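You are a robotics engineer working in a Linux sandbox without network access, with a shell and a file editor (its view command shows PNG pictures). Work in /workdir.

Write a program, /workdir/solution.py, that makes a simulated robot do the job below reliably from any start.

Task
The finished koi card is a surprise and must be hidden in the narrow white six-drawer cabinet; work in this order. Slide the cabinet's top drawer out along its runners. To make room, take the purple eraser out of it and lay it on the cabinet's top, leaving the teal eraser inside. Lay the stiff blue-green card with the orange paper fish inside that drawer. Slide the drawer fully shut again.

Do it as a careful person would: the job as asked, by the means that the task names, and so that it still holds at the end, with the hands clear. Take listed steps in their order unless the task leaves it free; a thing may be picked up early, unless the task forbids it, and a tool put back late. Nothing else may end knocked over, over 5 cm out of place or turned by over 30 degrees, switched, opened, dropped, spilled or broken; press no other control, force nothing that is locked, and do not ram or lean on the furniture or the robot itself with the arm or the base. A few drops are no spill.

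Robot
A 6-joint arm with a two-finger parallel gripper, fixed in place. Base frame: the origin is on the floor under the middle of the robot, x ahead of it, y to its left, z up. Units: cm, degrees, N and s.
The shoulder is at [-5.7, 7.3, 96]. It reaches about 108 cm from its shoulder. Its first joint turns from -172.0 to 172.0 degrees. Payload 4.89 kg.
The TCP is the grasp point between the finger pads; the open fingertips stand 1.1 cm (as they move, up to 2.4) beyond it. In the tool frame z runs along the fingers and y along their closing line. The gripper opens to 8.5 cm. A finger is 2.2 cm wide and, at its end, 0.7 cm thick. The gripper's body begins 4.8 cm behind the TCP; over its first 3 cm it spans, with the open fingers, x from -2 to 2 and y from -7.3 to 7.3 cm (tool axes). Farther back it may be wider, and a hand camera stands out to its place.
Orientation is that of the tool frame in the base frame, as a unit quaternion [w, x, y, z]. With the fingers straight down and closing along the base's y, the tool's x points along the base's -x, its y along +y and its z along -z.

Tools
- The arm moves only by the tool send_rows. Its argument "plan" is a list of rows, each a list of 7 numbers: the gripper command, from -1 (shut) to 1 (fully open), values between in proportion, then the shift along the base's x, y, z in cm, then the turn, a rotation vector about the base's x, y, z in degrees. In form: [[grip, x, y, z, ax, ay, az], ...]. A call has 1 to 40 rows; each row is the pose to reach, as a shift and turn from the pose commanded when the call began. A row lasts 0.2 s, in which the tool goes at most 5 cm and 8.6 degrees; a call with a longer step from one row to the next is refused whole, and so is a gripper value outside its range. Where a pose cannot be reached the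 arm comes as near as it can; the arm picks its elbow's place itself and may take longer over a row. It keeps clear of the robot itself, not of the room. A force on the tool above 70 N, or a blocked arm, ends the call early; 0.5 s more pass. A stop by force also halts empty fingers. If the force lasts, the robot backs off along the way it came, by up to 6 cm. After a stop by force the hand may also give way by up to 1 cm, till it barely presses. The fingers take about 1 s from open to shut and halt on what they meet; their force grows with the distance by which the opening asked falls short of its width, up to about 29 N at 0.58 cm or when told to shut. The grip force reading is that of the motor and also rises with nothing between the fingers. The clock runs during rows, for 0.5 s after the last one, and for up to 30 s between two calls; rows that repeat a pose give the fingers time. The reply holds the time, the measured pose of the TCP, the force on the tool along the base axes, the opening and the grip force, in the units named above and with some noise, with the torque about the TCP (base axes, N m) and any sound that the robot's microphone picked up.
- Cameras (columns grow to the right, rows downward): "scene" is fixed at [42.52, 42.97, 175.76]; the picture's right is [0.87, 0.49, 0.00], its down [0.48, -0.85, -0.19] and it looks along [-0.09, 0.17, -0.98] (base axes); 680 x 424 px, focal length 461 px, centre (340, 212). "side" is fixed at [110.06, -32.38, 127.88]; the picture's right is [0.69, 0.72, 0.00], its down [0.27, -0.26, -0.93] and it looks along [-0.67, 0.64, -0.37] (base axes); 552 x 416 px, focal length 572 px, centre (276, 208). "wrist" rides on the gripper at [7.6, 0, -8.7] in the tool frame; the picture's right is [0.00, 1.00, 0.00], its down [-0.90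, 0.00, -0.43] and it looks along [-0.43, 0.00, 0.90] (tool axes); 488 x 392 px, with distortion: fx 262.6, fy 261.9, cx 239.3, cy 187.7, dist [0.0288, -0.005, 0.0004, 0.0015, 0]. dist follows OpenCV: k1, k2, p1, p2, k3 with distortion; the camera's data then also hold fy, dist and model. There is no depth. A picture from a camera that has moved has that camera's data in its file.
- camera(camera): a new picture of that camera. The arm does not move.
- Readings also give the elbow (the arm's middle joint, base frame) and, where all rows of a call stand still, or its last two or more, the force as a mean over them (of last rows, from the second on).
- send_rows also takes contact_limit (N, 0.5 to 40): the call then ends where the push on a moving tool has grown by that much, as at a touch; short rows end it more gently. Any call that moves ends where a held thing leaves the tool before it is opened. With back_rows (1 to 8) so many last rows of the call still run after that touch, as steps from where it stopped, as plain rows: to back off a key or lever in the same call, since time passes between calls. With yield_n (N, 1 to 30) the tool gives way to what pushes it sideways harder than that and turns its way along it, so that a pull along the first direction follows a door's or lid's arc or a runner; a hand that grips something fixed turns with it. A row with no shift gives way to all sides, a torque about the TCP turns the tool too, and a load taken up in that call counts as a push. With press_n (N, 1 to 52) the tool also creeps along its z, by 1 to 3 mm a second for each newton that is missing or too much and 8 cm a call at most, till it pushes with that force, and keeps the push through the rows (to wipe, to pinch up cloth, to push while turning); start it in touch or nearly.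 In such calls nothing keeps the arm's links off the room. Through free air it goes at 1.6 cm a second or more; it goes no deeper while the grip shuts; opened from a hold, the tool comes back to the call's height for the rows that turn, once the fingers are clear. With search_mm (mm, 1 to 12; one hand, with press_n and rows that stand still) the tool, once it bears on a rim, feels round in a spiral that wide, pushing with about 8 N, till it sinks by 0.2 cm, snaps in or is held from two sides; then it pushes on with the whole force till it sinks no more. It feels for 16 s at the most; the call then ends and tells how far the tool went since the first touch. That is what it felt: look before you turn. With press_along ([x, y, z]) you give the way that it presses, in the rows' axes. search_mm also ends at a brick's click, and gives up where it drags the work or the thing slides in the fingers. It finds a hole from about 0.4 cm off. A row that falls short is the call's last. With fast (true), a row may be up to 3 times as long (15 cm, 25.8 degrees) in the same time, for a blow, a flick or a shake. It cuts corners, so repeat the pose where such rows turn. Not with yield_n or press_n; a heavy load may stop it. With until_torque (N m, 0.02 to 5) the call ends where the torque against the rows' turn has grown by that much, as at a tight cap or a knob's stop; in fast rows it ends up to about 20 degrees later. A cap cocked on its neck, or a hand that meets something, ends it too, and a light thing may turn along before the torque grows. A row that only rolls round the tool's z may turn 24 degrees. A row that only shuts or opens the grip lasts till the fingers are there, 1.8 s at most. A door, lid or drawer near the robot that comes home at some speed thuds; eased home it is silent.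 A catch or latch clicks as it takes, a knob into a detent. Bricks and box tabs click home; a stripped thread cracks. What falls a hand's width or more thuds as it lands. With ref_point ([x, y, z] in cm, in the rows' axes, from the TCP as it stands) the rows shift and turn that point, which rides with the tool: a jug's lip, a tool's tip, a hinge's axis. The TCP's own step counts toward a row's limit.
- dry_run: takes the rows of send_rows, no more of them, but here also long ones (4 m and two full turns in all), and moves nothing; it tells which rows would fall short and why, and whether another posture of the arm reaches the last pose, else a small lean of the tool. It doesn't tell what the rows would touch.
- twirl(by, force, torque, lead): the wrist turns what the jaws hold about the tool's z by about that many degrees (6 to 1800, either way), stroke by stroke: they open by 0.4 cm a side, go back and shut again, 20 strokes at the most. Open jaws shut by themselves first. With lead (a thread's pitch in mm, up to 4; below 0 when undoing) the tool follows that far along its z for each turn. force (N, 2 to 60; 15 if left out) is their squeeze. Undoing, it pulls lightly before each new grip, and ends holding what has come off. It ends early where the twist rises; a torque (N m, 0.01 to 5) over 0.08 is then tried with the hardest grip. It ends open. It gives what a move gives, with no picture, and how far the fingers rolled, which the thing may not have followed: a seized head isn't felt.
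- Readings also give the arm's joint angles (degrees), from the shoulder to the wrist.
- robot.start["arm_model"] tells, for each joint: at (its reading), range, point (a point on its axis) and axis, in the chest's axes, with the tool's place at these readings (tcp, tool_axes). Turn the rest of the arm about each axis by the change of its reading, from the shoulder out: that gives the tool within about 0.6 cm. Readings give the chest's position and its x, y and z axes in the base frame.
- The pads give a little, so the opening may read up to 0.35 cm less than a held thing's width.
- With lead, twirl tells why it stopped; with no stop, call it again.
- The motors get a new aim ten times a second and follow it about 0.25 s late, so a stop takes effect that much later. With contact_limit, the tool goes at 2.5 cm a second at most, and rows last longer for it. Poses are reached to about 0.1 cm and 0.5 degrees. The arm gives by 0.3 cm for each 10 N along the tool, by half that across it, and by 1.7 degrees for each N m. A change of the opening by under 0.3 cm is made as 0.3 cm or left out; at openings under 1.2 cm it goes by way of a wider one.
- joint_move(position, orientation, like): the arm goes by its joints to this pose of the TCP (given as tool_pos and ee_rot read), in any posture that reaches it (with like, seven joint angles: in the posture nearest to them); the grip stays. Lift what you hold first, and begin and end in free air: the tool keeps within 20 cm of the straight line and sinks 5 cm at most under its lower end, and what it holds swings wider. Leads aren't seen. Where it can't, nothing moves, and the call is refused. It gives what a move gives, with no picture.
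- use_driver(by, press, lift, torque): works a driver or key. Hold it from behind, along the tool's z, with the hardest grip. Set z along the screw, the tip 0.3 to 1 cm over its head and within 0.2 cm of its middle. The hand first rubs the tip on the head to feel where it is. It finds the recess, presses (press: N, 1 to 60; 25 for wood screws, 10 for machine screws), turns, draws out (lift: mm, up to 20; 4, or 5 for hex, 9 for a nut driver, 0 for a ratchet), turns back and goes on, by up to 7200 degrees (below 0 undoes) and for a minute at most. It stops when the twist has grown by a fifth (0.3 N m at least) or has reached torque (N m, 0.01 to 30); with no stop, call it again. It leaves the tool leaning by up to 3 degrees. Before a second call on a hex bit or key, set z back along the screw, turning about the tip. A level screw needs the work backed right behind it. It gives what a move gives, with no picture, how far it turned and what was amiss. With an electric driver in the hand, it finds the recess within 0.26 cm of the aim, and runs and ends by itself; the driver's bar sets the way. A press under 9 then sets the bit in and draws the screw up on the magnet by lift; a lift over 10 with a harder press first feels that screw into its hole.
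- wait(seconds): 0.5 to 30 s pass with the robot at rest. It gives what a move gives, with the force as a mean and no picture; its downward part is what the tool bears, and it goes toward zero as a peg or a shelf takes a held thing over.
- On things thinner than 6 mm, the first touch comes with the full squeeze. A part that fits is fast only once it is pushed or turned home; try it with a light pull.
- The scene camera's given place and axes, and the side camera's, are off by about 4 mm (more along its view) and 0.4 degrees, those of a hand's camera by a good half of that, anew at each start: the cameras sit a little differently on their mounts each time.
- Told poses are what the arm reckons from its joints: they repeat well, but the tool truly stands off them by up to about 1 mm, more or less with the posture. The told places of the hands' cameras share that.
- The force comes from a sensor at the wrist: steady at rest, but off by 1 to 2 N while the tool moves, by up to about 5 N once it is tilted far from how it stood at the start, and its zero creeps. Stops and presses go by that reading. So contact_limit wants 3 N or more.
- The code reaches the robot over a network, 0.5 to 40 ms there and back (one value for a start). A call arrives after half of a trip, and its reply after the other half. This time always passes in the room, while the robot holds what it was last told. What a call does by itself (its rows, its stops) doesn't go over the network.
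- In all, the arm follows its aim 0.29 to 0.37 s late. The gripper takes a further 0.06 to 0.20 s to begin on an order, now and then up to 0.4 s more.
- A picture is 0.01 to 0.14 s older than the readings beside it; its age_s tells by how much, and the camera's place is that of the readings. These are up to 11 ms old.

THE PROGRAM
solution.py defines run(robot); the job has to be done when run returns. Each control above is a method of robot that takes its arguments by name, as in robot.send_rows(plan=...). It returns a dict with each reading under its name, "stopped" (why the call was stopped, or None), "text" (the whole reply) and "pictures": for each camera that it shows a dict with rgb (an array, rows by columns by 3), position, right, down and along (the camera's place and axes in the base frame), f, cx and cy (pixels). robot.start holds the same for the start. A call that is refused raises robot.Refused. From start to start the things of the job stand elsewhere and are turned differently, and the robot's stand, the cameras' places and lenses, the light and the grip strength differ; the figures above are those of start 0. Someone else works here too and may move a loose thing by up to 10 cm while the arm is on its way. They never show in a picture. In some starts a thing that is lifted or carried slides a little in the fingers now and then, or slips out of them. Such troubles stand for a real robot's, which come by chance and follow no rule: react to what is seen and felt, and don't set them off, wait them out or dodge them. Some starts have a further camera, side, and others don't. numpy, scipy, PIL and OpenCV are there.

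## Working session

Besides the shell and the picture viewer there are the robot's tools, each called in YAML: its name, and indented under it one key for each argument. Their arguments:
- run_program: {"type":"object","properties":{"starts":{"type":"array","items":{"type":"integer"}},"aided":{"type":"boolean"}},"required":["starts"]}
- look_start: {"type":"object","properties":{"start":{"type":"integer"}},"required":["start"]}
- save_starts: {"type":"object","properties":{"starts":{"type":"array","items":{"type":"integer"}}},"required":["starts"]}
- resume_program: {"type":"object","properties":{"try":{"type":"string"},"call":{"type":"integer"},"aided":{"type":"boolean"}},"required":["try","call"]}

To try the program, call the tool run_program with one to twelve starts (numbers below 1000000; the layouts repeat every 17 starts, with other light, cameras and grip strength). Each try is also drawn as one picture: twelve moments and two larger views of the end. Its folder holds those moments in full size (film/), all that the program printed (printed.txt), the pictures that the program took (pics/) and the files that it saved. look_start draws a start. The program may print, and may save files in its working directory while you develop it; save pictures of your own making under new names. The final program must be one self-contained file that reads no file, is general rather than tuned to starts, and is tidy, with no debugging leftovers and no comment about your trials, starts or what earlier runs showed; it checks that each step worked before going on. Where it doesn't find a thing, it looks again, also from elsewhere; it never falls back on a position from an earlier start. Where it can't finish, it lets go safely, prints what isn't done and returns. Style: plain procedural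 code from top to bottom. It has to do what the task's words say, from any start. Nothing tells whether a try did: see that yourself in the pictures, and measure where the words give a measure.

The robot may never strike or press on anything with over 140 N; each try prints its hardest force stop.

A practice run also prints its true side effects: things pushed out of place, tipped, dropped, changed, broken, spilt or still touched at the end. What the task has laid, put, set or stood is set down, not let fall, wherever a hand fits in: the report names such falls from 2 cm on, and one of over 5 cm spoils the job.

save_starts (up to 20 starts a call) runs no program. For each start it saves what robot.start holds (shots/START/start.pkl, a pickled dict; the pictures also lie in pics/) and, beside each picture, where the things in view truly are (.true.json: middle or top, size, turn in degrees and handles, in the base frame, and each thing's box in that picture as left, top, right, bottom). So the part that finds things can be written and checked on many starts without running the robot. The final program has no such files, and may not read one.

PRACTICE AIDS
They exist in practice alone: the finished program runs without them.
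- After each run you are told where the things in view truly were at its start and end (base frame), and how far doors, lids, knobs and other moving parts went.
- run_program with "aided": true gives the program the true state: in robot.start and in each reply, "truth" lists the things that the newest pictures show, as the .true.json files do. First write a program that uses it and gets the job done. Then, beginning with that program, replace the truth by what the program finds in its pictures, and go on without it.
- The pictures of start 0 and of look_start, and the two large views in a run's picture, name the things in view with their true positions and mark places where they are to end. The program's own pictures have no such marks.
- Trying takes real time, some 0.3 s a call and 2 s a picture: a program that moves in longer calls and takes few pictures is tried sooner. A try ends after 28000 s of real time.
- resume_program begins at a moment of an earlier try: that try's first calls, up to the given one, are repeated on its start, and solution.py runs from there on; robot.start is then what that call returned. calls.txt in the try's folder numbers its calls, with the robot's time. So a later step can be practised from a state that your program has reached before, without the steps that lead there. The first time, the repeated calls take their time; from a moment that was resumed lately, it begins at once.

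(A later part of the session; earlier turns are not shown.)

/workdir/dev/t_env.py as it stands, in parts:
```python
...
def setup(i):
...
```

run_program:
  starts: [3012,3013,3014,3015,3016,3032,3049,3030,3031,3033,3029,3017]
  aided: false

```text
start 3012: the program ran to its end; ended at 258 s after 91 calls; force stops 0; side effects: none; picture: runs/025_start3012/film.png
truly, at the start (base frame, cm): top paper cabinet drawer middle [32.0, 77.9, 62.6], slid to 0.0 (shut 0.0, open 36.5); paper cabinet top top [32.0, 87.1, 72.0], turned 0.0 degrees; koi slider card middle [27.8, 83.8, 72.2], turned -70.0 degrees; stamp platform lid middle [72.5, 63.4, 89.4], turned to 105.0 degrees (shut -1.0, open 105.0); paper koi middle [26.7, 87.8, 72.5], slid to 0.0 (shut 0.0, open 8.6)
truly, at the end (base frame, cm): top paper cabinet drawer middle [32.0, 77.9, 62.6], slid to -0.0 (shut 0.0, open 36.5); eraser middle [36.9, 72.4, 72.6], turned 163.0 degrees; paper cabinet top top [32.0, 87.1, 72.0], turned 0.0 degrees; koi slider card middle [38.9, 77.6, 60.1], turned -90.0 degrees; plywood square middle [64.0, 80.0, 78.2], turned 3.0 degrees; tape roll middle [32.0, 98.0, 74.3], turned 0.0 degrees; stamp platform lid middle [72.5, 63.4, 89.4], turned to 105.0 degrees (shut -1.0, open 105.0); tape roll middle [38.4, 98.0, 74.3], turned 0.0 degrees; tape roll middle [25.6, 98.0, 74.3], turned 0.0 degrees; marker cap middle [62.6, 93.3, 91.2], turned 0.0 degrees; tape stand middle [32.0, 98.0, 74.7], turned 0.0 degrees; tape roll middle [44.8, 98.0, 74.3], turned 0.0 degrees; tape roll middle [19.2, 98.0, 74.3], turned 0.0 degrees; marker cap middle [60.2, 97.5, 91.2], turned 0.0 degrees; marker middle [62.6, 93.3, 85.8], turned 0.0 degrees
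truly, parts that move: top paper cabinet drawer slides from 0 (shut) to 365 (open) mm: 0 at the start, 0 to 364.4 on the way, -0 at the end; stamp platform lid turns from -1 (shut) to 105 (open) degrees: 105 at the start, 105 to 105 on the way, 105 at the end; paper koi slides from 0 (shut) to 86 (open) mm: 0 at the start, 0 to 0.1 on the way, 0.1 at the end; second paper cabinet drawer slides from 0 (shut) to 365 (open) mm: 0 at the start, 0 to 0 on the way, 0 at the end; third paper cabinet drawer slides from 0 (shut) to 365 (open) mm: 0 at the start, 0 to 0 on the way, 0 at the end; fourth paper cabinet drawer slides from 0 (shut) to 365 (open) mm: 0 at the start, 0 to 0 on the way, 0 at the end
Done: the purple eraser lies on the cabinet and the card is shut in the top drawer.

start 3013: the program ran to its end; ended at 289 s after 106 calls; force stops 0; side effects: none; picture: runs/025_start3013/film.png
truly, at the start (base frame, cm): top paper cabinet drawer middle [32.0, 82.9, 62.6], slid to 0.0 (shut 0.0, open 36.5); paper cabinet top top [32.0, 92.1, 72.0], turned 0.0 degrees; koi slider card middle [21.8, 85.1, 72.2], turned 2.0 degrees; stamp platform middle [72.5, 56.5, 79.1], turned 0.0 degrees
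truly, at the end (base frame, cm): top paper cabinet drawer middle [32.0, 82.9, 62.6], slid to 0.0 (shut 0.0, open 36.5); eraser middle [34.9, 85.5, 72.6], turned -155.0 degrees; paper cabinet top top [32.0, 92.1, 72.0], turned 0.0 degrees; koi slider card middle [38.7, 82.5, 60.1], turned -90.0 degrees; tape roll middle [32.0, 103.0, 74.3], turned 0.0 degrees; plywood square middle [64.0, 85.0, 78.2], turned 3.0 degrees; tape roll middle [25.6, 103.0, 74.3], turned 0.0 degrees; tape roll middle [38.4, 103.0, 74.3], turned 0.0 degrees; stamp platform lid middle [72.5, 68.4, 89.4], turned to 105.0 degrees (shut -1.0, open 105.0); tape stand middle [32.0, 103.0, 74.7], turned 0.0 degrees; marker cap middle [62.6, 98.3, 91.2], turned 0.0 degrees; tape roll middle [19.2, 103.0, 74.3], turned 0.0 degrees; paper koi middle [39.0, 86.5, 60.4], slid to 0.01 (shut 0.0, open 8.6); tape roll middle [44.8, 103.0, 74.3], turned 0.0 degrees; marker cap middle [60.2, 102.5, 91.2], turned 0.0 degrees; marker middle [62.6, 98.3, 85.8], turned 0.0 degrees
truly, parts that move: top paper cabinet drawer slides from 0 (shut) to 365 (open) mm: 0 at the start, 0 to 362.1 on the way, 0 at the end; paper koi slides from 0 (shut) to 86 (open) mm: 0 at the start, 0 to 0.1 on the way, 0.1 at the end; stamp platform lid turns from -1 (shut) to 105 (open) degrees: 105 at the start, 105 to 105 on the way, 105 at the end; second paper cabinet drawer slides from 0 (shut) to 365 (open) mm: 0 at the start, 0 to 0 on the way, 0 at the end; third paper cabinet drawer slides from 0 (shut) to 365 (open) mm: 0 at the start, 0 to 0 on the way, 0 at the end; fourth paper cabinet drawer slides from 0 (shut) to 365 (open) mm: 0 at the start, 0 to 0 on the way, 0 at the end
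Done: the purple eraser lies on the cabinet and the card is shut in the top drawer.

start 3014: the program ran to its end; ended at 260 s after 92 calls; force stops 0; side effects: none; picture: runs/025_start3014/film.png
truly, at the start (base frame, cm): top paper cabinet drawer middle [37.0, 82.9, 62.6], slid to 0.0 (shut 0.0, open 36.5); paper cabinet top top [37.0, 92.1, 72.0], turned 0.0 degrees; koi slider card middle [34.3, 85.1, 72.2], turned -3.0 degrees
truly, at the end (base frame, cm): top paper cabinet drawer middle [37.0, 82.9, 62.6], slid to -0.0 (shut 0.0, open 36.5); eraser middle [48.0, 81.4, 72.6], turned 119.0 degrees; paper cabinet top top [37.0, 92.1, 72.0], turned 0.0 degrees; koi slider card middle [43.5, 82.4, 60.1], turned -90.0 degrees; plywood square middle [69.0, 85.0, 78.2], turned 3.0 degrees; tape roll middle [37.0, 103.0, 74.3], turned 0.0 degrees; stamp platform lid middle [77.5, 68.4, 89.4], turned to 105.0 degrees (shut -1.0, open 105.0); tape roll middle [43.4, 103.0, 74.3], turned 0.0 degrees; tape roll middle [30.6, 103.0, 74.3], turned 0.0 degrees; marker cap middle [67.6, 98.3, 91.2], turned 0.0 degrees; tape stand middle [37.0, 103.0, 74.7], turned 0.0 degrees; paper koi middle [43.8, 86.5, 60.4], slid to 0.01 (shut 0.0, open 8.6); tape roll middle [49.8, 103.0, 74.3], turned 0.0 degrees; tape roll middle [24.2, 103.0, 74.3], turned 0.0 degrees; marker cap middle [65.2, 102.5, 91.2], turned 0.0 degrees; marker middle [67.6, 98.3, 85.8], turned 0.0 degrees
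truly, parts that move: top paper cabinet drawer slides from 0 (shut) to 365 (open) mm: 0 at the start, 0 to 363.7 on the way, -0 at the end; paper koi slides from 0 (shut) to 86 (open) mm: 0 at the start, 0 to 0.1 on the way, 0.1 at the end; stamp platform lid turns from -1 (shut) to 105 (open) degrees: 105 at the start, 105 to 105 on the way, 105 at the end; second paper cabinet drawer slides from 0 (shut) to 365 (open) mm: 0 at the start, 0 to 0 on the way, 0 at the end; third paper cabinet drawer slides from 0 (shut) to 365 (open) mm: 0 at the start, 0 to 0 on the way, 0 at the end; fourth paper cabinet drawer slides from 0 (shut) to 365 (open) mm: 0 at the start, 0 to 0 on the way, 0 at the end
Done: the purple eraser lies on the cabinet and the card is shut in the top drawer.

start 3015: the program ran to its end; ended at 285 s after 102 calls; force stops 0; side effects: none; picture: runs/025_start3015/film.png
truly, at the start (base frame, cm): top paper cabinet drawer middle [81.3, 36.0, 62.6], slid to 0.0 (shut 0.0, open 36.5); paper cabinet top top [87.8, 42.5, 72.0], turned -45.0 degrees; koi slider card middle [79.5, 29.3, 72.2], turned -107.0 degrees
truly, at the end (base frame, cm): top paper cabinet drawer middle [81.3, 36.0, 62.6], slid to -0.0 (shut 0.0, open 36.5); eraser middle [78.7, 41.0, 72.6], turned -138.0 degrees; paper cabinet top top [87.8, 42.5, 72.0], turned -45.0 degrees; koi slider card middle [85.1, 31.1, 60.1], turned -135.0 degrees; plywood square middle [105.4, 14.8, 78.2], turned -42.0 degrees; tape roll middle [95.5, 50.2, 74.3], turned -45.0 degrees; stamp platform lid middle [99.6, -2.9, 89.4], turned to 105.0 degrees (shut -1.0, open 105.0); tape roll middle [90.9, 54.7, 74.3], turned -45.0 degrees; tape roll middle [100.0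, 45.7, 74.3], turned -45.0 degrees; marker cap middle [113.8, 25.3, 91.2], turned -45.0 degrees; tape stand middle [95.5, 50.2, 74.7], turned -45.0 degrees; paper koi middle [88.3, 33.7, 60.4], slid to 0.02 (shut 0.0, open 8.6); tape roll middle [86.4, 59.3, 74.3], turned -45.0 degrees; tape roll middle [104.5, 41.2, 74.3], turned -45.0 degrees; marker cap middle [115.0, 29.9, 91.2], turned -45.0 degrees; marker middle [113.8, 25.3, 85.8], turned -45.0 degrees
truly, parts that move: top paper cabinet drawer slides from 0 (shut) to 365 (open) mm: 0 at the start, 0 to 365 on the way, -0 at the end; paper koi slides from 0 (shut) to 86 (open) mm: 0 at the start, 0 to 0.2 on the way, 0.2 at the end; stamp platform lid turns from -1 (shut) to 105 (open) degrees: 105 at the start, 105 to 105 on the way, 105 at the end; second paper cabinet drawer slides from 0 (shut) to 365 (open) mm: 0 at the start, 0 to 0 on the way, 0 at the end; third paper cabinet drawer slides from 0 (shut) to 365 (open) mm: 0 at the start, 0 to 0 on the way, 0 at the end; fourth paper cabinet drawer slides from 0 (shut) to 365 (open) mm: 0 at the start, 0 to 0 on the way, 0 at the end
Done: the purple eraser lies on the cabinet and the card is shut in the top drawer.

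start 3016: the program ran to its end; ended at 265 s after 92 calls; force stops 0; side effects: none; picture: runs/025_start3016/film.png
truly, at the start (base frame, cm): top paper cabinet drawer middle [27.0, 82.9, 62.6], slid to 0.0 (shut 0.0, open 36.5); paper cabinet top top [27.0, 92.1, 72.0], turned 0.0 degrees; koi slider card middle [36.7, 77.6, 72.2], turned -117.0 degrees
truly, at the end (base frame, cm): top paper cabinet drawer middle [27.0, 82.9, 62.6], slid to -0.0 (shut 0.0, open 36.5); eraser middle [25.9, 87.6, 72.6], turned 121.0 degrees; paper cabinet top top [27.0, 92.1, 72.0], turned 0.0 degrees; koi slider card middle [33.0, 82.4, 60.1], turned 90.0 degrees; paper koi middle [32.6, 78.3, 60.4], slid to 0.0 (shut 0.0, open 8.6); plywood square middle [59.0, 85.0, 78.2], turned 3.0 degrees; tape roll middle [27.0, 103.0, 74.3], turned 0.0 degrees; tape roll middle [20.6, 103.0, 74.3], turned 0.0 degrees; tape roll middle [33.4, 103.0, 74.3], turned 0.0 degrees; stamp platform lid middle [67.5, 68.4, 89.4], turned to 105.0 degrees (shut -1.0, open 105.0); tape stand middle [27.0, 103.0, 74.7], turned 0.0 degrees; tape roll middle [14.2, 103.0, 74.3], turned 0.0 degrees; tape roll middle [39.8, 103.0, 74.3], turned 0.0 degrees; marker middle [57.6, 98.3, 85.8], turned 0.0 degrees
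truly, parts that move: top paper cabinet drawer slides from 0 (shut) to 365 (open) mm: 0 at the start, 0 to 363.1 on the way, -0 at the end; paper koi slides from 0 (shut) to 86 (open) mm: 0 at the start, 0 to 0 on the way, 0 at the end; stamp platform lid turns from -1 (shut) to 105 (open) degrees: 105 at the start, 105 to 105 on the way, 105 at the end; second paper cabinet drawer slides from 0 (shut) to 365 (open) mm: 0 at the start, 0 to 0 on the way, 0 at the end; third paper cabinet drawer slides from 0 (shut) to 365 (open) mm: 0 at the start, 0 to 0 on the way, 0 at the end; fourth paper cabinet drawer slides from 0 (shut) to 365 (open) mm: 0 at the start, 0 to 0 on the way, 0 at the end
Done: the purple eraser lies on the cabinet and the card is shut in the top drawer.

start 3032: the program ran to its end; ended at 254 s after 93 calls; force stops 0; side effects: none; picture: runs/025_start3032/film.png
truly, at the start (base frame, cm): top paper cabinet drawer middle [81.3, 36.0, 62.6], slid to 0.0 (shut 0.0, open 36.5); paper cabinet top top [87.7, 42.5, 72.0], turned -45.0 degrees; koi slider card middle [79.5, 29.4, 72.2], turned -106.0 degrees; paper koi middle [81.1, 33.2, 72.5], slid to 0.0 (shut 0.0, open 8.6)
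truly, at the end (base frame, cm): top paper cabinet drawer middle [81.3, 36.0, 62.6], slid to -0.0 (shut 0.0, open 36.5); eraser middle [79.1, 40.5, 72.6], turned -133.0 degrees; paper cabinet top top [87.7, 42.5, 72.0], turned -45.0 degrees; koi slider card middle [87.8, 43.8, 60.1], turned -70.0 degrees; plywood square middle [105.4, 14.9, 78.2], turned -42.0 degrees; stamp platform lid middle [99.6, -2.9, 89.4], turned to 105.0 degrees (shut -1.0, open 105.0); tape roll middle [95.4, 50.2, 74.3], turned -45.0 degrees; tape roll middle [100.0, 45.7, 74.3], turned -45.0 degrees; tape roll middle [90.9, 54.8, 74.3], turned -45.0 degrees; marker cap middle [113.8, 25.3, 91.2], turned -45.0 degrees; tape stand middle [95.4, 50.2, 74.7], turned -45.0 degrees; tape roll middle [104.5, 41.2, 74.3], turned -45.0 degrees; marker cap middle [115.0, 30.0, 91.2], turned -45.0 degrees; tape roll middle [86.4, 59.3, 74.3], turned -45.0 degrees; marker middle [113.8, 25.3, 85.8], turned -45.0 degrees
truly, parts that move: top paper cabinet drawer slides from 0 (shut) to 365 (open) mm: 0 at the start, 0 to 365 on the way, -0 at the end; paper koi slides from 0 (shut) to 86 (open) mm: 0 at the start, 0 to 6.1 on the way, 6.1 at the end; stamp platform lid turns from -1 (shut) to 105 (open) degrees: 105 at the start, 105 to 105 on the way, 105 at the end; second paper cabinet drawer slides from 0 (shut) to 365 (open) mm: 0 at the start, 0 to 0 on the way, 0 at the end; third paper cabinet drawer slides from 0 (shut) to 365 (open) mm: 0 at the start, 0 to 0 on the way, 0 at the end; fourth paper cabinet drawer slides from 0 (shut) to 365 (open) mm: 0 at the start, 0 to 0 on the way, 0 at the end
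Done: the purple eraser lies on the cabinet and the card is shut in the top drawer.

start 3049: the program ran to its end; ended at 283 s after 104 calls; force stops 0; side effects: none; picture: runs/025_start3049/film.png
truly, at the start (base frame, cm): top paper cabinet drawer middle [81.3, 36.0, 62.6], slid to 0.0 (shut 0.0, open 36.5); paper cabinet top top [87.8, 42.5, 72.0], turned -45.0 degrees; koi slider card middle [79.5, 29.3, 72.2], turned -107.0 degrees; paper koi middle [81.1, 33.2, 72.5], slid to 0.0 (shut 0.0, open 8.6)
truly, at the end (base frame, cm): top paper cabinet drawer middle [81.3, 36.0, 62.6], slid to -0.0 (shut 0.0, open 36.5); eraser middle [82.0, 40.9, 72.6], turned -136.0 degrees; paper cabinet top top [87.8, 42.5, 72.0], turned -45.0 degrees; koi slider card middle [85.2, 31.3, 60.1], turned -135.0 degrees; plywood square middle [105.4, 14.8, 78.2], turned -42.0 degrees; tape roll middle [95.5, 50.2, 74.3], turned -45.0 degrees; stamp platform lid middle [99.6, -2.9, 89.4], turned to 105.0 degrees (shut -1.0, open 105.0); tape roll middle [100.0, 45.7, 74.3], turned -45.0 degrees; tape roll middle [90.9, 54.7, 74.3], turned -45.0 degrees; marker cap middle [113.8, 25.3, 91.2], turned -45.0 degrees; tape stand middle [95.5, 50.2, 74.7], turned -45.0 degrees; tape roll middle [104.5, 41.2, 74.3], turned -45.0 degrees; tape roll middle [86.4, 59.3, 74.3], turned -45.0 degrees; marker cap middle [115.0, 29.9, 91.2], turned -45.0 degrees; marker middle [113.8, 25.3, 85.8], turned -45.0 degrees
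truly, parts that move: top paper cabinet drawer slides from 0 (shut) to 365 (open) mm: 0 at the start, 0 to 364.4 on the way, -0 at the end; paper koi slides from 0 (shut) to 86 (open) mm: 0 at the start, 0 to 0.1 on the way, 0.1 at the end; stamp platform lid turns from -1 (shut) to 105 (open) degrees: 105 at the start, 105 to 105 on the way, 105 at the end; second paper cabinet drawer slides from 0 (shut) to 365 (open) mm: 0 at the start, 0 to 0 on the way, 0 at the end; third paper cabinet drawer slides from 0 (shut) to 365 (open) mm: 0 at the start, 0 to 0 on the way, 0 at the end; fourth paper cabinet drawer slides from 0 (shut) to 365 (open) mm: 0 at the start, 0 to 0 on the way, 0 at the end
Done: the purple eraser lies on the cabinet and the card is shut in the top drawer.

start 3030: the program ran to its end; ended at 258 s after 91 calls; force stops 0; side effects: none; picture: runs/025_start3030/film.png
truly, at the start (base frame, cm): top paper cabinet drawer middle [32.0, 82.9, 62.6], slid to 0.0 (shut 0.0, open 36.5); paper cabinet top top [32.0, 92.1, 72.0], turned 0.0 degrees; koi slider card middle [21.8, 85.1, 72.2], turned 2.0 degrees
truly, at the end (base frame, cm): top paper cabinet drawer middle [32.0, 82.9, 62.6], slid to -0.0 (shut 0.0, open 36.5); eraser middle [35.1, 85.4, 72.6], turned 162.0 degrees; paper cabinet top top [32.0, 92.1, 72.0], turned 0.0 degrees; koi slider card middle [38.4, 82.6, 60.1], turned -90.0 degrees; plywood square middle [64.0, 85.0, 78.2], turned 3.0 degrees; tape roll middle [32.0, 103.0, 74.3], turned 0.0 degrees; stamp platform lid middle [72.5, 68.4, 89.4], turned to 105.0 degrees (shut -1.0, open 105.0); tape roll middle [38.4, 103.0, 74.3], turned 0.0 degrees; tape roll middle [25.6, 103.0, 74.3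], turned 0.0 degrees; marker cap middle [62.6, 98.3, 91.2], turned 0.0 degrees; tape stand middle [32.0, 103.0, 74.7], turned 0.0 degrees; paper koi middle [38.8, 86.7, 60.4], slid to 0.01 (shut 0.0, open 8.6); tape roll middle [44.8, 103.0, 74.3], turned 0.0 degrees; marker cap middle [60.2, 102.5, 91.2], turned 0.0 degrees; tape roll middle [19.2, 103.0, 74.3], turned 0.0 degrees; marker middle [62.6, 98.3, 85.8], turned 0.0 degrees
truly, parts that move: top paper cabinet drawer slides from 0 (shut) to 365 (open) mm: 0 at the start, 0 to 363.8 on the way, -0 at the end; paper koi slides from 0 (shut) to 86 (open) mm: 0 at the start, 0 to 0.1 on the way, 0.1 at the end; stamp platform lid turns from -1 (shut) to 105 (open) degrees: 105 at the start, 105 to 105 on the way, 105 at the end; second paper cabinet drawer slides from 0 (shut) to 365 (open) mm: 0 at the start, 0 to 0 on the way, 0 at the end; third paper cabinet drawer slides from 0 (shut) to 365 (open) mm: 0 at the start, 0 to 0 on the way, 0 at the end; fourth paper cabinet drawer slides from 0 (shut) to 365 (open) mm: 0 at the start, 0 to 0 on the way, 0 at the end
Done: the purple eraser lies on the cabinet and the card is shut in the top drawer.

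start 3031: the program ran to its end; ended at 258 s after 91 calls; force stops 0; side effects: none; picture: runs/025_start3031/film.png
truly, at the start (base frame, cm): top paper cabinet drawer middle [37.0, 82.9, 62.6], slid to 0.0 (shut 0.0, open 36.5); paper cabinet top top [37.0, 92.1, 72.0], turned 0.0 degrees; koi slider card middle [34.3, 85.1, 72.2], turned -3.0 degrees
truly, at the end (base frame, cm): top paper cabinet drawer middle [37.0, 82.9, 62.6], slid to 0.0 (shut 0.0, open 36.5); eraser middle [48.0, 82.3, 72.6], turned 121.0 degrees; paper cabinet top top [37.0, 92.1, 72.0], turned 0.0 degrees; koi slider card middle [42.8, 82.9, 60.1], turned -90.0 degrees; plywood square middle [69.0, 85.0, 78.2], turned 3.0 degrees; tape roll middle [37.0, 103.0, 74.3], turned 0.0 degrees; tape roll middle [43.4, 103.0, 74.3], turned 0.0 degrees; tape roll middle [30.6, 103.0, 74.3], turned 0.0 degrees; stamp platform lid middle [77.5, 68.4, 89.4], turned to 105.0 degrees (shut -1.0, open 105.0); marker cap middle [67.6, 98.3, 91.2], turned 0.0 degrees; tape stand middle [37.0, 103.0, 74.7], turned 0.0 degrees; tape roll middle [49.8, 103.0, 74.3], turned 0.0 degrees; marker cap middle [65.2, 102.5, 91.2], turned 0.0 degrees; tape roll middle [24.2, 103.0, 74.3], turned 0.0 degrees; marker middle [67.6, 98.3, 85.8], turned 0.0 degrees; marker middle [65.2, 102.5, 85.8], turned 0.0 degrees
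truly, parts that move: top paper cabinet drawer slides from 0 (shut) to 365 (open) mm: 0 at the start, 0 to 360.9 on the way, 0 at the end; paper koi slides from 0 (shut) to 86 (open) mm: 0 at the start, 0 to 0.1 on the way, 0.1 at the end; stamp platform lid turns from -1 (shut) to 105 (open) degrees: 105 at the start, 105 to 105 on the way, 105 at the end; second paper cabinet drawer slides from 0 (shut) to 365 (open) mm: 0 at the start, 0 to 0 on the way, 0 at the end; third paper cabinet drawer slides from 0 (shut) to 365 (open) mm: 0 at the start, 0 to 0 on the way, 0 at the end; fourth paper cabinet drawer slides from 0 (shut) to 365 (open) mm: 0 at the start, 0 to 0 on the way, 0 at the end
Done: the purple eraser lies on the cabinet and the card is shut in the top drawer.

start 3033: the program ran to its end; ended at 252 s after 92 calls; force stops 0; side effects: none; picture: runs/025_start3033/film.png
truly, at the start (base frame, cm): top paper cabinet drawer middle [27.0, 82.9, 62.6], slid to 0.0 (shut 0.0, open 36.5); paper cabinet top top [27.0, 92.1, 72.0], turned 0.0 degrees; koi slider card middle [36.7, 77.6, 72.2], turned -117.0 degrees; stamp platform middle [67.5, 56.5, 79.1], turned 0.0 degrees
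truly, at the end (base frame, cm): top paper cabinet drawer middle [27.0, 82.9, 62.6], slid to 0.0 (shut 0.0, open 36.5); eraser middle [25.9, 87.5, 72.6], turned 121.0 degrees; paper cabinet top top [27.0, 92.1, 72.0], turned 0.0 degrees; koi slider card middle [32.9, 82.3, 60.1], turned 90.0 degrees; paper koi middle [32.6, 78.2, 60.4], slid to 0.0 (shut 0.0, open 8.6); plywood square middle [59.0, 85.0, 78.2], turned 3.0 degrees; tape roll middle [27.0, 103.0, 74.3], turned 0.0 degrees; tape roll middle [20.6, 103.0, 74.3], turned 0.0 degrees; tape roll middle [33.4, 103.0, 74.3], turned 0.0 degrees; stamp platform lid middle [67.5, 68.4, 89.4], turned to 105.0 degrees (shut -1.0, open 105.0); tape stand middle [27.0, 103.0, 74.7], turned 0.0 degrees; marker cap middle [57.6, 98.3, 91.2], turned 0.0 degrees; tape roll middle [14.2, 103.0, 74.3], turned 0.0 degrees; tape roll middle [39.8, 103.0, 74.3], turned 0.0 degrees; marker cap middle [55.2, 102.5, 91.2], turned 0.0 degrees; marker middle [57.6, 98.3, 85.8], turned 0.0 degrees
truly, parts that move: top paper cabinet drawer slides from 0 (shut) to 365 (open) mm: 0 at the start, 0 to 363.9 on the way, 0 at the end; paper koi slides from 0 (shut) to 86 (open) mm: 0 at the start, 0 to 0 on the way, 0 at the end; stamp platform lid turns from -1 (shut) to 105 (open) degrees: 105 at the start, 105 to 105 on the way, 105 at the end; second paper cabinet drawer slides from 0 (shut) to 365 (open) mm: 0 at the start, 0 to 0 on the way, 0 at the end; third paper cabinet drawer slides from 0 (shut) to 365 (open) mm: 0 at the start, 0 to 0 on the way, 0 at the end; fourth paper cabinet drawer slides from 0 (shut) to 365 (open) mm: 0 at the start, 0 to 0 on the way, 0 at the end
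Done: the purple eraser lies on the cabinet and the card is shut in the top drawer.

start 3029: the program ran to its end; ended at 240 s after 86 calls; force stops 0; side effects: none; picture: runs/025_start3029/film.png
truly, at the start (base frame, cm): top paper cabinet drawer middle [32.0, 77.9, 62.6], slid to 0.0 (shut 0.0, open 36.5); paper cabinet top top [32.0, 87.1, 72.0], turned 0.0 degrees; koi slider card middle [27.8, 83.8, 72.2], turned -70.0 degrees; paper koi middle [26.7, 87.8, 72.5], slid to 0.0 (shut 0.0, open 8.6)
truly, at the end (base frame, cm): top paper cabinet drawer middle [32.0, 77.9, 62.6], slid to -0.0 (shut 0.0, open 36.5); eraser middle [36.9, 72.5, 72.6], turned 164.0 degrees; paper cabinet top top [32.0, 87.1, 72.0], turned 0.0 degrees; koi slider card middle [35.8, 76.7, 60.1], turned -90.0 degrees; plywood square middle [64.0, 80.0, 78.2], turned 3.0 degrees; tape roll middle [32.0, 98.0, 74.3], turned 0.0 degrees; tape roll middle [25.6, 98.0, 74.3], turned 0.0 degrees; tape roll middle [38.4, 98.0, 74.3], turned 0.0 degrees; stamp platform lid middle [72.5, 63.4, 89.4], turned to 105.0 degrees (shut -1.0, open 105.0); marker cap middle [62.6, 93.3, 91.2], turned 0.0 degrees; tape stand middle [32.0, 98.0, 74.7], turned 0.0 degrees; tape roll middle [19.2, 98.0, 74.3], turned 0.0 degrees; tape roll middle [44.8, 98.0, 74.3], turned 0.0 degrees; marker cap middle [60.2, 97.5, 91.2], turned 0.0 degrees; marker middle [62.6, 93.3, 85.8], turned 0.0 degrees
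truly, parts that move: top paper cabinet drawer slides from 0 (shut) to 365 (open) mm: 0 at the start, 0 to 362 on the way, -0 at the end; paper koi slides from 0 (shut) to 86 (open) mm: 0 at the start, 0 to 0.7 on the way, 0.7 at the end; stamp platform lid turns from -1 (shut) to 105 (open) degrees: 105 at the start, 105 to 105 on the way, 105 at the end; second paper cabinet drawer slides from 0 (shut) to 365 (open) mm: 0 at the start, 0 to 0 on the way, 0 at the end; third paper cabinet drawer slides from 0 (shut) to 365 (open) mm: 0 at the start, 0 to 0 on the way, 0 at the end; fourth paper cabinet drawer slides from 0 (shut) to 365 (open) mm: 0 at the start, 0 to 0 on the way, 0 at the end
Done: the purple eraser lies on the cabinet and the card is shut in the top drawer.

start 3017: the program ran to its end; ended at 255 s after 91 calls; force stops 0; side effects: none; picture: runs/025_start3017/film.png
truly, at the start (base frame, cm): top paper cabinet drawer middle [32.0, 82.9, 62.6], slid to 0.0 (shut 0.0, open 36.5); paper cabinet top top [32.0, 92.1, 72.0], turned 0.0 degrees; koi slider card middle [25.6, 78.4, 72.2], turned 167.0 degrees; paper koi middle [29.5, 77.2, 72.5], slid to 0.0 (shut 0.0, open 8.6)
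truly, at the end (base frame, cm): top paper cabinet drawer middle [32.0, 82.9, 62.6], slid to -0.0 (shut 0.0, open 36.5); eraser middle [38.9, 85.4, 72.6], turned 173.0 degrees; paper cabinet top top [32.0, 92.1, 72.0], turned 0.0 degrees; koi slider card middle [39.6, 82.5, 60.1], turned 90.0 degrees; paper koi middle [39.2, 78.4, 60.4], slid to 0.0 (shut 0.0, open 8.6); plywood square middle [64.0, 85.0, 78.2], turned 3.0 degrees; tape roll middle [32.0, 103.0, 74.3], turned 0.0 degrees; stamp platform lid middle [72.5, 68.4, 89.4], turned to 105.0 degrees (shut -1.0, open 105.0); tape roll middle [38.4, 103.0, 74.3], turned 0.0 degrees; tape roll middle [25.6, 103.0, 74.3], turned 0.0 degrees; tape stand middle [32.0, 103.0, 74.7], turned 0.0 degrees; tape roll middle [44.8, 103.0, 74.3], turned 0.0 degrees; tape roll middle [19.2, 103.0, 74.3], turned 0.0 degrees
truly, parts that move: top paper cabinet drawer slides from 0 (shut) to 365 (open) mm: 0 at the start, 0 to 364.4 on the way, -0 at the end; paper koi slides from 0 (shut) to 86 (open) mm: 0 at the start, 0 to 0 on the way, 0 at the end; stamp platform lid turns from -1 (shut) to 105 (open) degrees: 105 at the start, 105 to 105 on the way, 105 at the end; second paper cabinet drawer slides from 0 (shut) to 365 (open) mm: 0 at the start, 0 to 0 on the way, 0 at the end; third paper cabinet drawer slides from 0 (shut) to 365 (open) mm: 0 at the start, 0 to 0 on the way, 0 at the end; fourth paper cabinet drawer slides from 0 (shut) to 365 (open) mm: 0 at the start, 0 to 0 on the way, 0 at the end
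Done: the purple eraser lies on the cabinet and the card is shut in the top drawer.
```

View /workdir/runs/025_start3032/film.png

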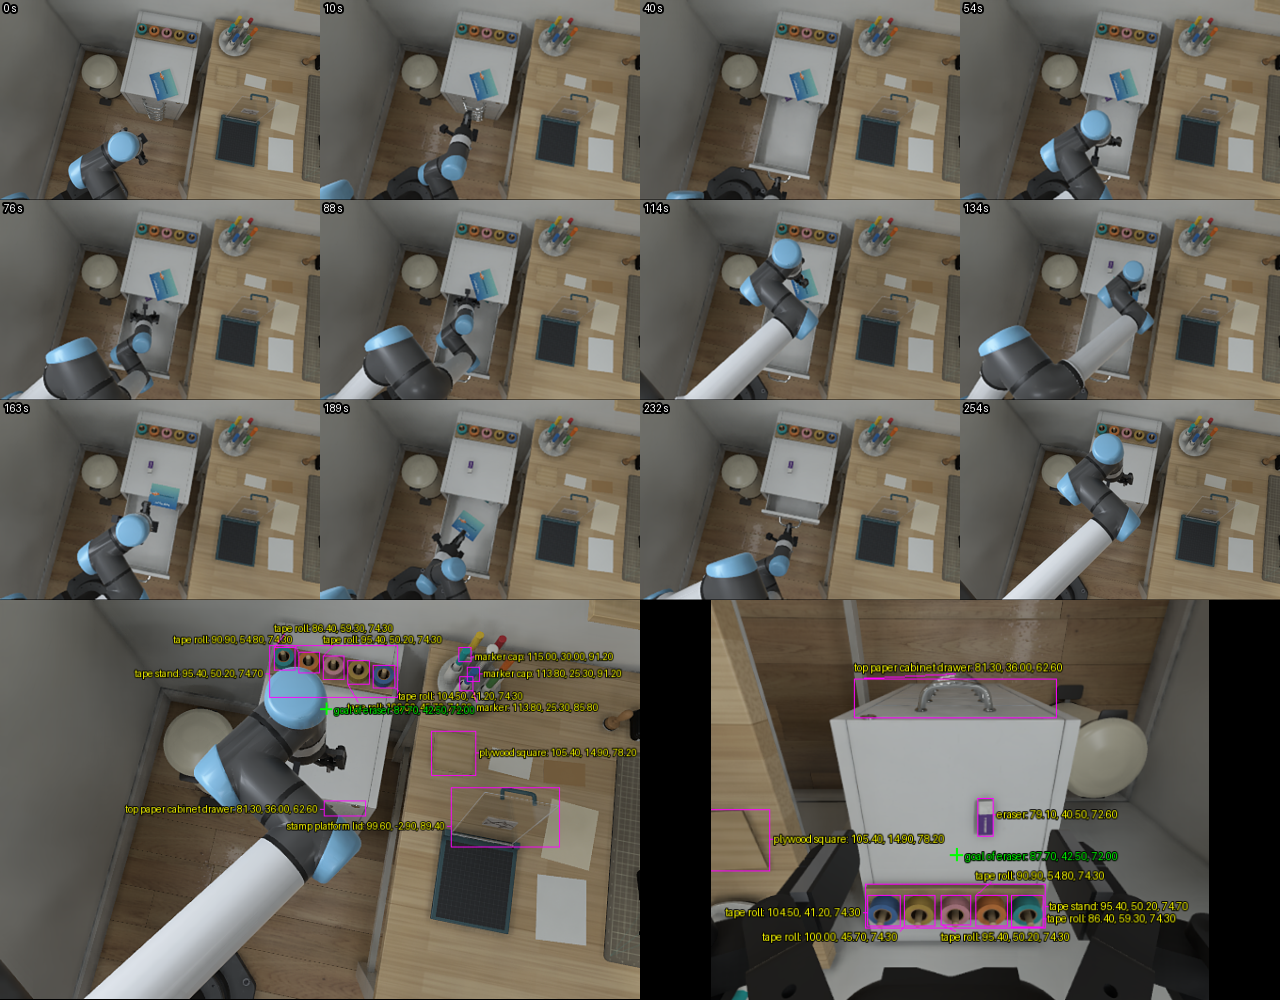

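```bash
cd /workdir && for d in runs/019* runs/020*; do echo "$d: $(head -3 $d/printed.txt | paste -sd' ' | cut -c1-170)"; done; python3 - <<'P'
import glob,re
# calls between the swing into the pinch posture and the swing back: a full laying takes 13 send_rows
for d in sorted(glob.glob('/workdir/runs/022_*')+glob.glob('/workdir/runs/025_*')):
    L=[l.split() for l in open(d+'/calls.txt')]
    s=''.join({'send_rows':'s','camera':'C','joint_move':'J','dry_run':'d'}.get(l[-1],'?') for l in L)
    print(d[-4:], s)
P
```

```text
runs/019_start136: fault block Done: the purple eraser lies on the cabinet and the card is shut in the top drawer.
runs/019_start137: fault lean Done: the purple eraser lies on the cabinet and the card is shut in the top drawer.
runs/019_start138: fault early Done: the purple eraser lies on the cabinet and the card is shut in the top drawer.
runs/019_start139: fault hold_eraser Stopped: fault. Not done: lay the purple eraser on the cabinet, lay the card in the drawer, shut the drawer.
runs/019_start140: fault hold_card Stopped: fault. Not done: lay the card in the drawer, shut the drawer.
runs/019_start141: fault blind Done: the purple eraser lies on the cabinet and the card is shut in the top drawer.
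runs/020*: 
3000 CsCdssssssssssssCsCdsssCssssssssCsCsssCsssCsCsssCsssCsCsJJsCsssssssJJsCsCsssssssssssC
3001 CsCdssssssssssssCsCdsssCssssssssCsCsssCssssCsCsssCsssCsCsJJsCsssssssssssssJJsCsCsssssssssssC
3002 CsCdssssssssssssCsCdsssCssssssssCsCsssCsssCsCsssCsssCsCsJJsCsssssssssssssJJsCsCsssssssssssC
3003 CsCdssssssssssssCsCdsssCssssssssCsCsssCssssCsCsssCsssCsCsJJsCsssssssssssssJJsCsCsssssssssssC
3004 CsCddssssssssssssCsCdsssCssssssssCsCsssCssssCsCsssCsssCsCsJJsCsssssssssssssJJsCsCsssssssssssC
3005 CsCdssssssssssssCsCdsssCssssCdsssCssssssssCsCsssCsssCsCsssCsssCsCsJJsCssssssssJJsCsCsssssssssssC
3006 CsCdssssssssssssCsCdsssCssssssssCsCsssCsssCsCsssCsssCsCsJJsCsssssssssssssJJsCsCsssssssssssC
3007 CsCdssssssssssssCsCdsssCssssssssCsCsssCsssCsCsssCsssCsCsJJsCsssssssssssssJJsCsCsssssssssssC
3008 CsCdssssssssssssCsCdsssCssssssssCsCsssCsssCsCsssCsssCsCsJJsCsssssssssssssJJsCsCsssssssssssC
3009 CsCdssssssssssssCsCdsssCssssCdsssCssssssssCsCsssCsssCsCsssCsssCsCsJJsCssssssssJJsCsCsssssssssssC
3010 CsCdssssssssssssCsCdsssCssssssssCsCsssCsssCsCsssCsssCsCsJJsCsssssssssssssJJsCsCsssssssssssC
3011 CsCdssssssssssssCsCdsssCssssssssCsCsssCssssCsCsssCsssCsCsJJsCssssssssJJsCsCsssssssssssC
3012 CsCdssssssssssssCsCdsssCssssssssCsCsssCsssCsCsssCsssCsCsJJsCsssssssssssssJJsCsCsssssssssssC
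3013 CsCdssssssssssssCsCdsssCsssssssCsCdsssCssssssssCsCsssCsssCsCsssCsssCsCsJJsCsssssssssssssJJsCsCsssssssssssC
3014 CsCdssssssssssssCsCdsssCsssssssssCsCsssCsssCsCsssCsssCsCsJJsCsssssssssssssJJsCsCsssssssssssC
3015 CsCdssssssssssssCsCdddssssCsCssssssssssssssCsCsssCsssCsCsssCsssCsCsJJsCsssssssssssssJJsCsCsssssssssssC
3016 CsCddssssssssssssCsCdsssCssssssssCsCsssCsssCsCsssCsssCsCsJJsCsssssssssssssJJsCsCsssssssssssC
3017 CsCdssssssssssssCsCdsssCssssssssCsCsssCsssCsCsssCsssCsCsJJsCsssssssssssssJJsCsCsssssssssssC
3029 CsCdssssssssssssCsCdsssCssssssssCsCsssCsssCsCsssCsssCsCsJJsCssssssssJJsCsCsssssssssssC
3030 CsCdssssssssssssCsCdsssCssssssssCsCsssCsssCsCsssCsssCsCsJJsCsssssssssssssJJsCsCsssssssssssC
3031 CsCdssssssssssssCsCdsssCssssssssCsCsssCsssCsCsssCsssCsCsJJsCsssssssssssssJJsCsCsssssssssssC
3032 CsCdssssssssssssCsCdssssCsCssssssssssssssCsCsssCsssCsCsssCsssCsCsJJsCssssssJJsCsCsssssssssssC
3033 CsCddssssssssssssCsCdsssCssssssssCsCsssCsssCsCsssCsssCsCsJJsCsssssssssssssJJsCsCsssssssssssC
3049 CsCdssssssssssssCsCdddddssssCsCssssssssssssssCsCsssCsssCsCsssCsssCsCsJJsCsssssssssssssJJsCsCsssssssssssChead: cannot open 'runs/020*/printed.txt' for reading: No such file or directory
```

```bash
cd /workdir/dev && cat t_cover.py && cat t_env.py && nproc && time timeout 550 python3 t_cover.py 2>&1 | tail -30
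```

```text
exec(open('/workdir/dev/t_env.py').read())
in_reach=lambda r,p: True
from multiprocessing import Pool
def f(a):
    i,x,y,yaw,cardy=a
    card,pu,te=setup(i)
    e={'middle':np.array([x,y]),'yaw':yaw,'z':FLOOR_Z}
    c=np.abs(np.array([[3.1,1.1],[3.1,-1.1]])@turn(Z,yaw)[:2,:2].T).max(0)
    if abs(x)+c[0]>13 or y+c[1]>4.9 or y-c[1]<-34.3: return '     .      '
    t=time.time()
    try: g=plan_eraser_grip(None,e,[card_box({"middle":np.array([x,cardy]),"yaw":0})],[])
    except GiveUp: g=None
    if g is None: return f'--NONE--{time.time()-t:3.0f}s'
    return f"{'O' if g['over'] else 'u'}{abs(wrap(g['closing']-90,180)):2.0f}/{abs(g['pitch']):2d}/{time.time()-t:3.1f}s"[:12].ljust(12)
if __name__=='__main__':
    i=int(sys.argv[1]); cardy=float(sys.argv[2])
    with Pool(os.cpu_count()) as P:
        for y in map(float,sys.argv[3].split(',')):
            for x in (-10,-7,0,7,10):
                print(f'{y:5.1f} {x:3d} ',' | '.join(P.map(f,[(i,x,y,yaw,cardy) for yaw in range(0,180,30)])),flush=True)
import sys,pickle,json,time
exec(''.join(open(f'/workdir/dev/{n}.py').read() for n in ['p1_head','p2_vision','p3_motion']))
import os
if os.path.exists('/workdir/dev/p4_task.py'): exec(open('/workdir/dev/p4_task.py').read())
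np.set_printoptions(precision=2,suppress=True,linewidth=200)
def truth(i):
    d={}
    for c in ['scene','wrist','side']:
        for t in json.load(open(f'/workdir/shots/{i}/pics/000_{c}.true.json'))['things']: d[t['name']]=t
    return d
def setup(i):
    s=pickle.load(open(f'/workdir/shots/{i}/start.pkl','rb')); T=truth(i)
    yaw=T['paper cabinet top']['yaw']; o=np.array(T['paper cabinet top']['top'])*[1,1,0]-22.5*heading(yaw+90)
    state.update(origin=o,axes=turn(Z,yaw),drawer=36.3,reading=s,opening=8.5,wrist_over=False,chest=np.array(s['chest position']),arm={k:np.array(v,float) for k,v in s['arm_model'].items()})
    k=T['koi slider card']
    card={'middle':from_base(np.array(k['centre']),np.eye(3))[0][:2],'yaw':wrap(k['yaw']+180-yaw),'fish':4.4}
    r=pickle.load(open(f'/workdir/data/drawer_{i}.pkl','rb')); now=[t for t in r['truth'] if t['name']=='top paper cabinet drawer'][0]['now']
    E=[{'middle':from_base(np.array(t['centre']),np.eye(3))[0][:2]+[0,now-36.3],'yaw':wrap(t['yaw']-yaw),'z':FLOOR_Z} for t in r['truth'] if t['name']=='eraser']
    return card,E[0],E[1]
2
Traceback (most recent call last):
  File "/workdir/dev/t_cover.py", line 16, in <module>
    i=int(sys.argv[1]); cardy=float(sys.argv[2])
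          ~~~~~~~~^^^
IndexError: list index out of range
real	0m0.262s
user	0m0.414s
sys	0m0.037s
```

```bash
cd /workdir/dev && time timeout 570 python3 t_cover.py 0 12 1,-1.5,-4,-31 2>&1 | tail -30; python3 - <<'P'
exec(open('/workdir/dev/t_env.py').read())
for i in range(17):
    c,p,t=setup(i); print(i,p['middle'],round(p['yaw']),t['middle'],round(t['yaw']),round(np.linalg.norm(p['middle']-t['middle']),1))
P
```

```text
  1.0 -10       .       |      .       | --NONE--  2s | --NONE--  2s | u 0/44/4.2s  |      .      
  1.0  -7  --NONE--  3s | --NONE--  2s | u30/35/3.5s  | u 0/24/1.0s  | u15/35/0.5s  | u30/44/5.7s 
  1.0   0  u90/35/1.3s  | u60/35/2.8s  | u15/35/0.7s  | u 0/35/0.1s  | u15/35/0.6s  | u60/35/2.4s 
  1.0   7  O60/62/2.7s  | O15/62/4.6s  | u15/35/0.5s  | u15/35/2.1s  | O60/62/3.3s  | O90/62/2.4s 
  1.0  10       .       |      .       | O15/62/4.3s  | --NONE--  2s | --NONE--  2s |      .      
 -1.5 -10       .       |      .       | --NONE--  2s | --NONE--  2s | u15/53/5.3s  |      .      
 -1.5  -7  u60/44/3.9s  | u90/44/2.8s  | u30/24/2.4s  | u 0/24/0.3s  | u 0/35/0.0s  | u30/35/0.7s 
 -1.5   0  u75/35/0.9s  | u30/35/0.6s  | u 0/35/0.0s  | u 0/35/0.1s  | u 0/35/0.0s  | u30/35/0.5s 
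 -1.5   7  O45/53/4.8s  | u30/35/0.7s  | u 0/35/0.0s  | u 0/24/0.7s  | u30/35/2.6s  | O75/53/3.4s 
 -1.5  10       .       |      .       | O15/62/6.2s  | --NONE--  2s | --NONE--  2s |      .      
 -4.0 -10       .       |      .       | --NONE--  2s | --NONE--  2s | u30/53/4.9s  |      .      
 -4.0  -7  u45/35/0.9s  | u75/35/1.4s  | u 0/12/0.6s  | u 0/24/0.3s  | u 0/24/0.0s  | u15/35/0.2s 
 -4.0   0  u60/24/0.8s  | u15/35/0.2s  | u 0/24/0.0s  | u 0/24/0.0s  | u 0/24/0.0s  | u15/35/0.2s 
 -4.0   7  u45/35/0.9s  | u15/35/0.2s  | u 0/24/0.0s  | u 0/24/0.4s  | u15/24/1.5s  | u75/35/0.9s 
 -4.0  10       .       |      .       | u30/44/5.9s  | O75/62/2.2s  | O75/62/2.2s  |      .      
-31.0 -10       .       |      .       | u30/53/4.6s  | --NONE--  2s | --NONE--  2s |      .      
-31.0  -7  u60/62/2.1s  | u30/24/2.6s  | u 0/24/0.2s  | u 0/24/0.7s  | u15/12/1.7s  | u15/12/2.3s 
-31.0   0  u90/ 0/0.2s  | u60/ 0/0.5s  | u 0/24/0.2s  | u 0/24/0.2s  | u 0/24/0.3s  | u60/ 0/0.4s 
-31.0   7  u60/62/2.1s  | u15/12/2.3s  | u15/12/1.8s  | u 0/24/0.7s  | u 0/24/0.3s  | u30/24/2.6s 
-31.0  10       .       |      .       | --NONE--  2s | --NONE--  2s | u15/62/3.5s  |      .      
0 [ -3.9  -13.15] 37 [ 2.3  -3.85] -25 11.2
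1 [  8.8  -23.38] -15 [7.   0.72] -25 24.2
2 [  9.6  -23.58] 168 [ 3.2  -3.88] -25 20.7
3 [-2.7  -9.41] 164 [ 7.   -7.11] -25 10.0
4 [ -9.2  -23.64] -167 [ 3.9  -3.94] -25 23.7
5 [ -1.8  -27.93] -150 [-1.1  -3.93] -25 24.0
6 [-4.31  0.91] -144 [7.   2.18] -25 11.4
7 [ -4.   -25.36] 121 [7.   0.64] -26 28.2
8 [ -6.7 -24.2] 173 [-1.1 -3.9] -26 21.1
9 [ -3.4  -12.11] -142 [ 7.   -7.71] -25 11.3
10 [  5.8  -19.96] 101 [ 2.7  -3.86] -26 16.4
11 [ -1.   -17.17] -180 [ 2.8  -3.87] -25 13.8
12 [  8.3  -17.13] -28 [ 1.7  -3.93] -25 14.8
13 [  1.9 -24.4] 16 [ 0.8 -3.9] -25 20.5
14 [ -7.2  -22.02] 165 [ 1.6  -3.92] -26 20.1
15 [  1.   -13.05] -49 [ 7.   -0.75] -25 13.7
16 [ -4.1  -16.36] 144 [ 7.   -8.36] -25 13.7
real	1m41.371s
user	2m40.247s
sys	0m4.971s
```

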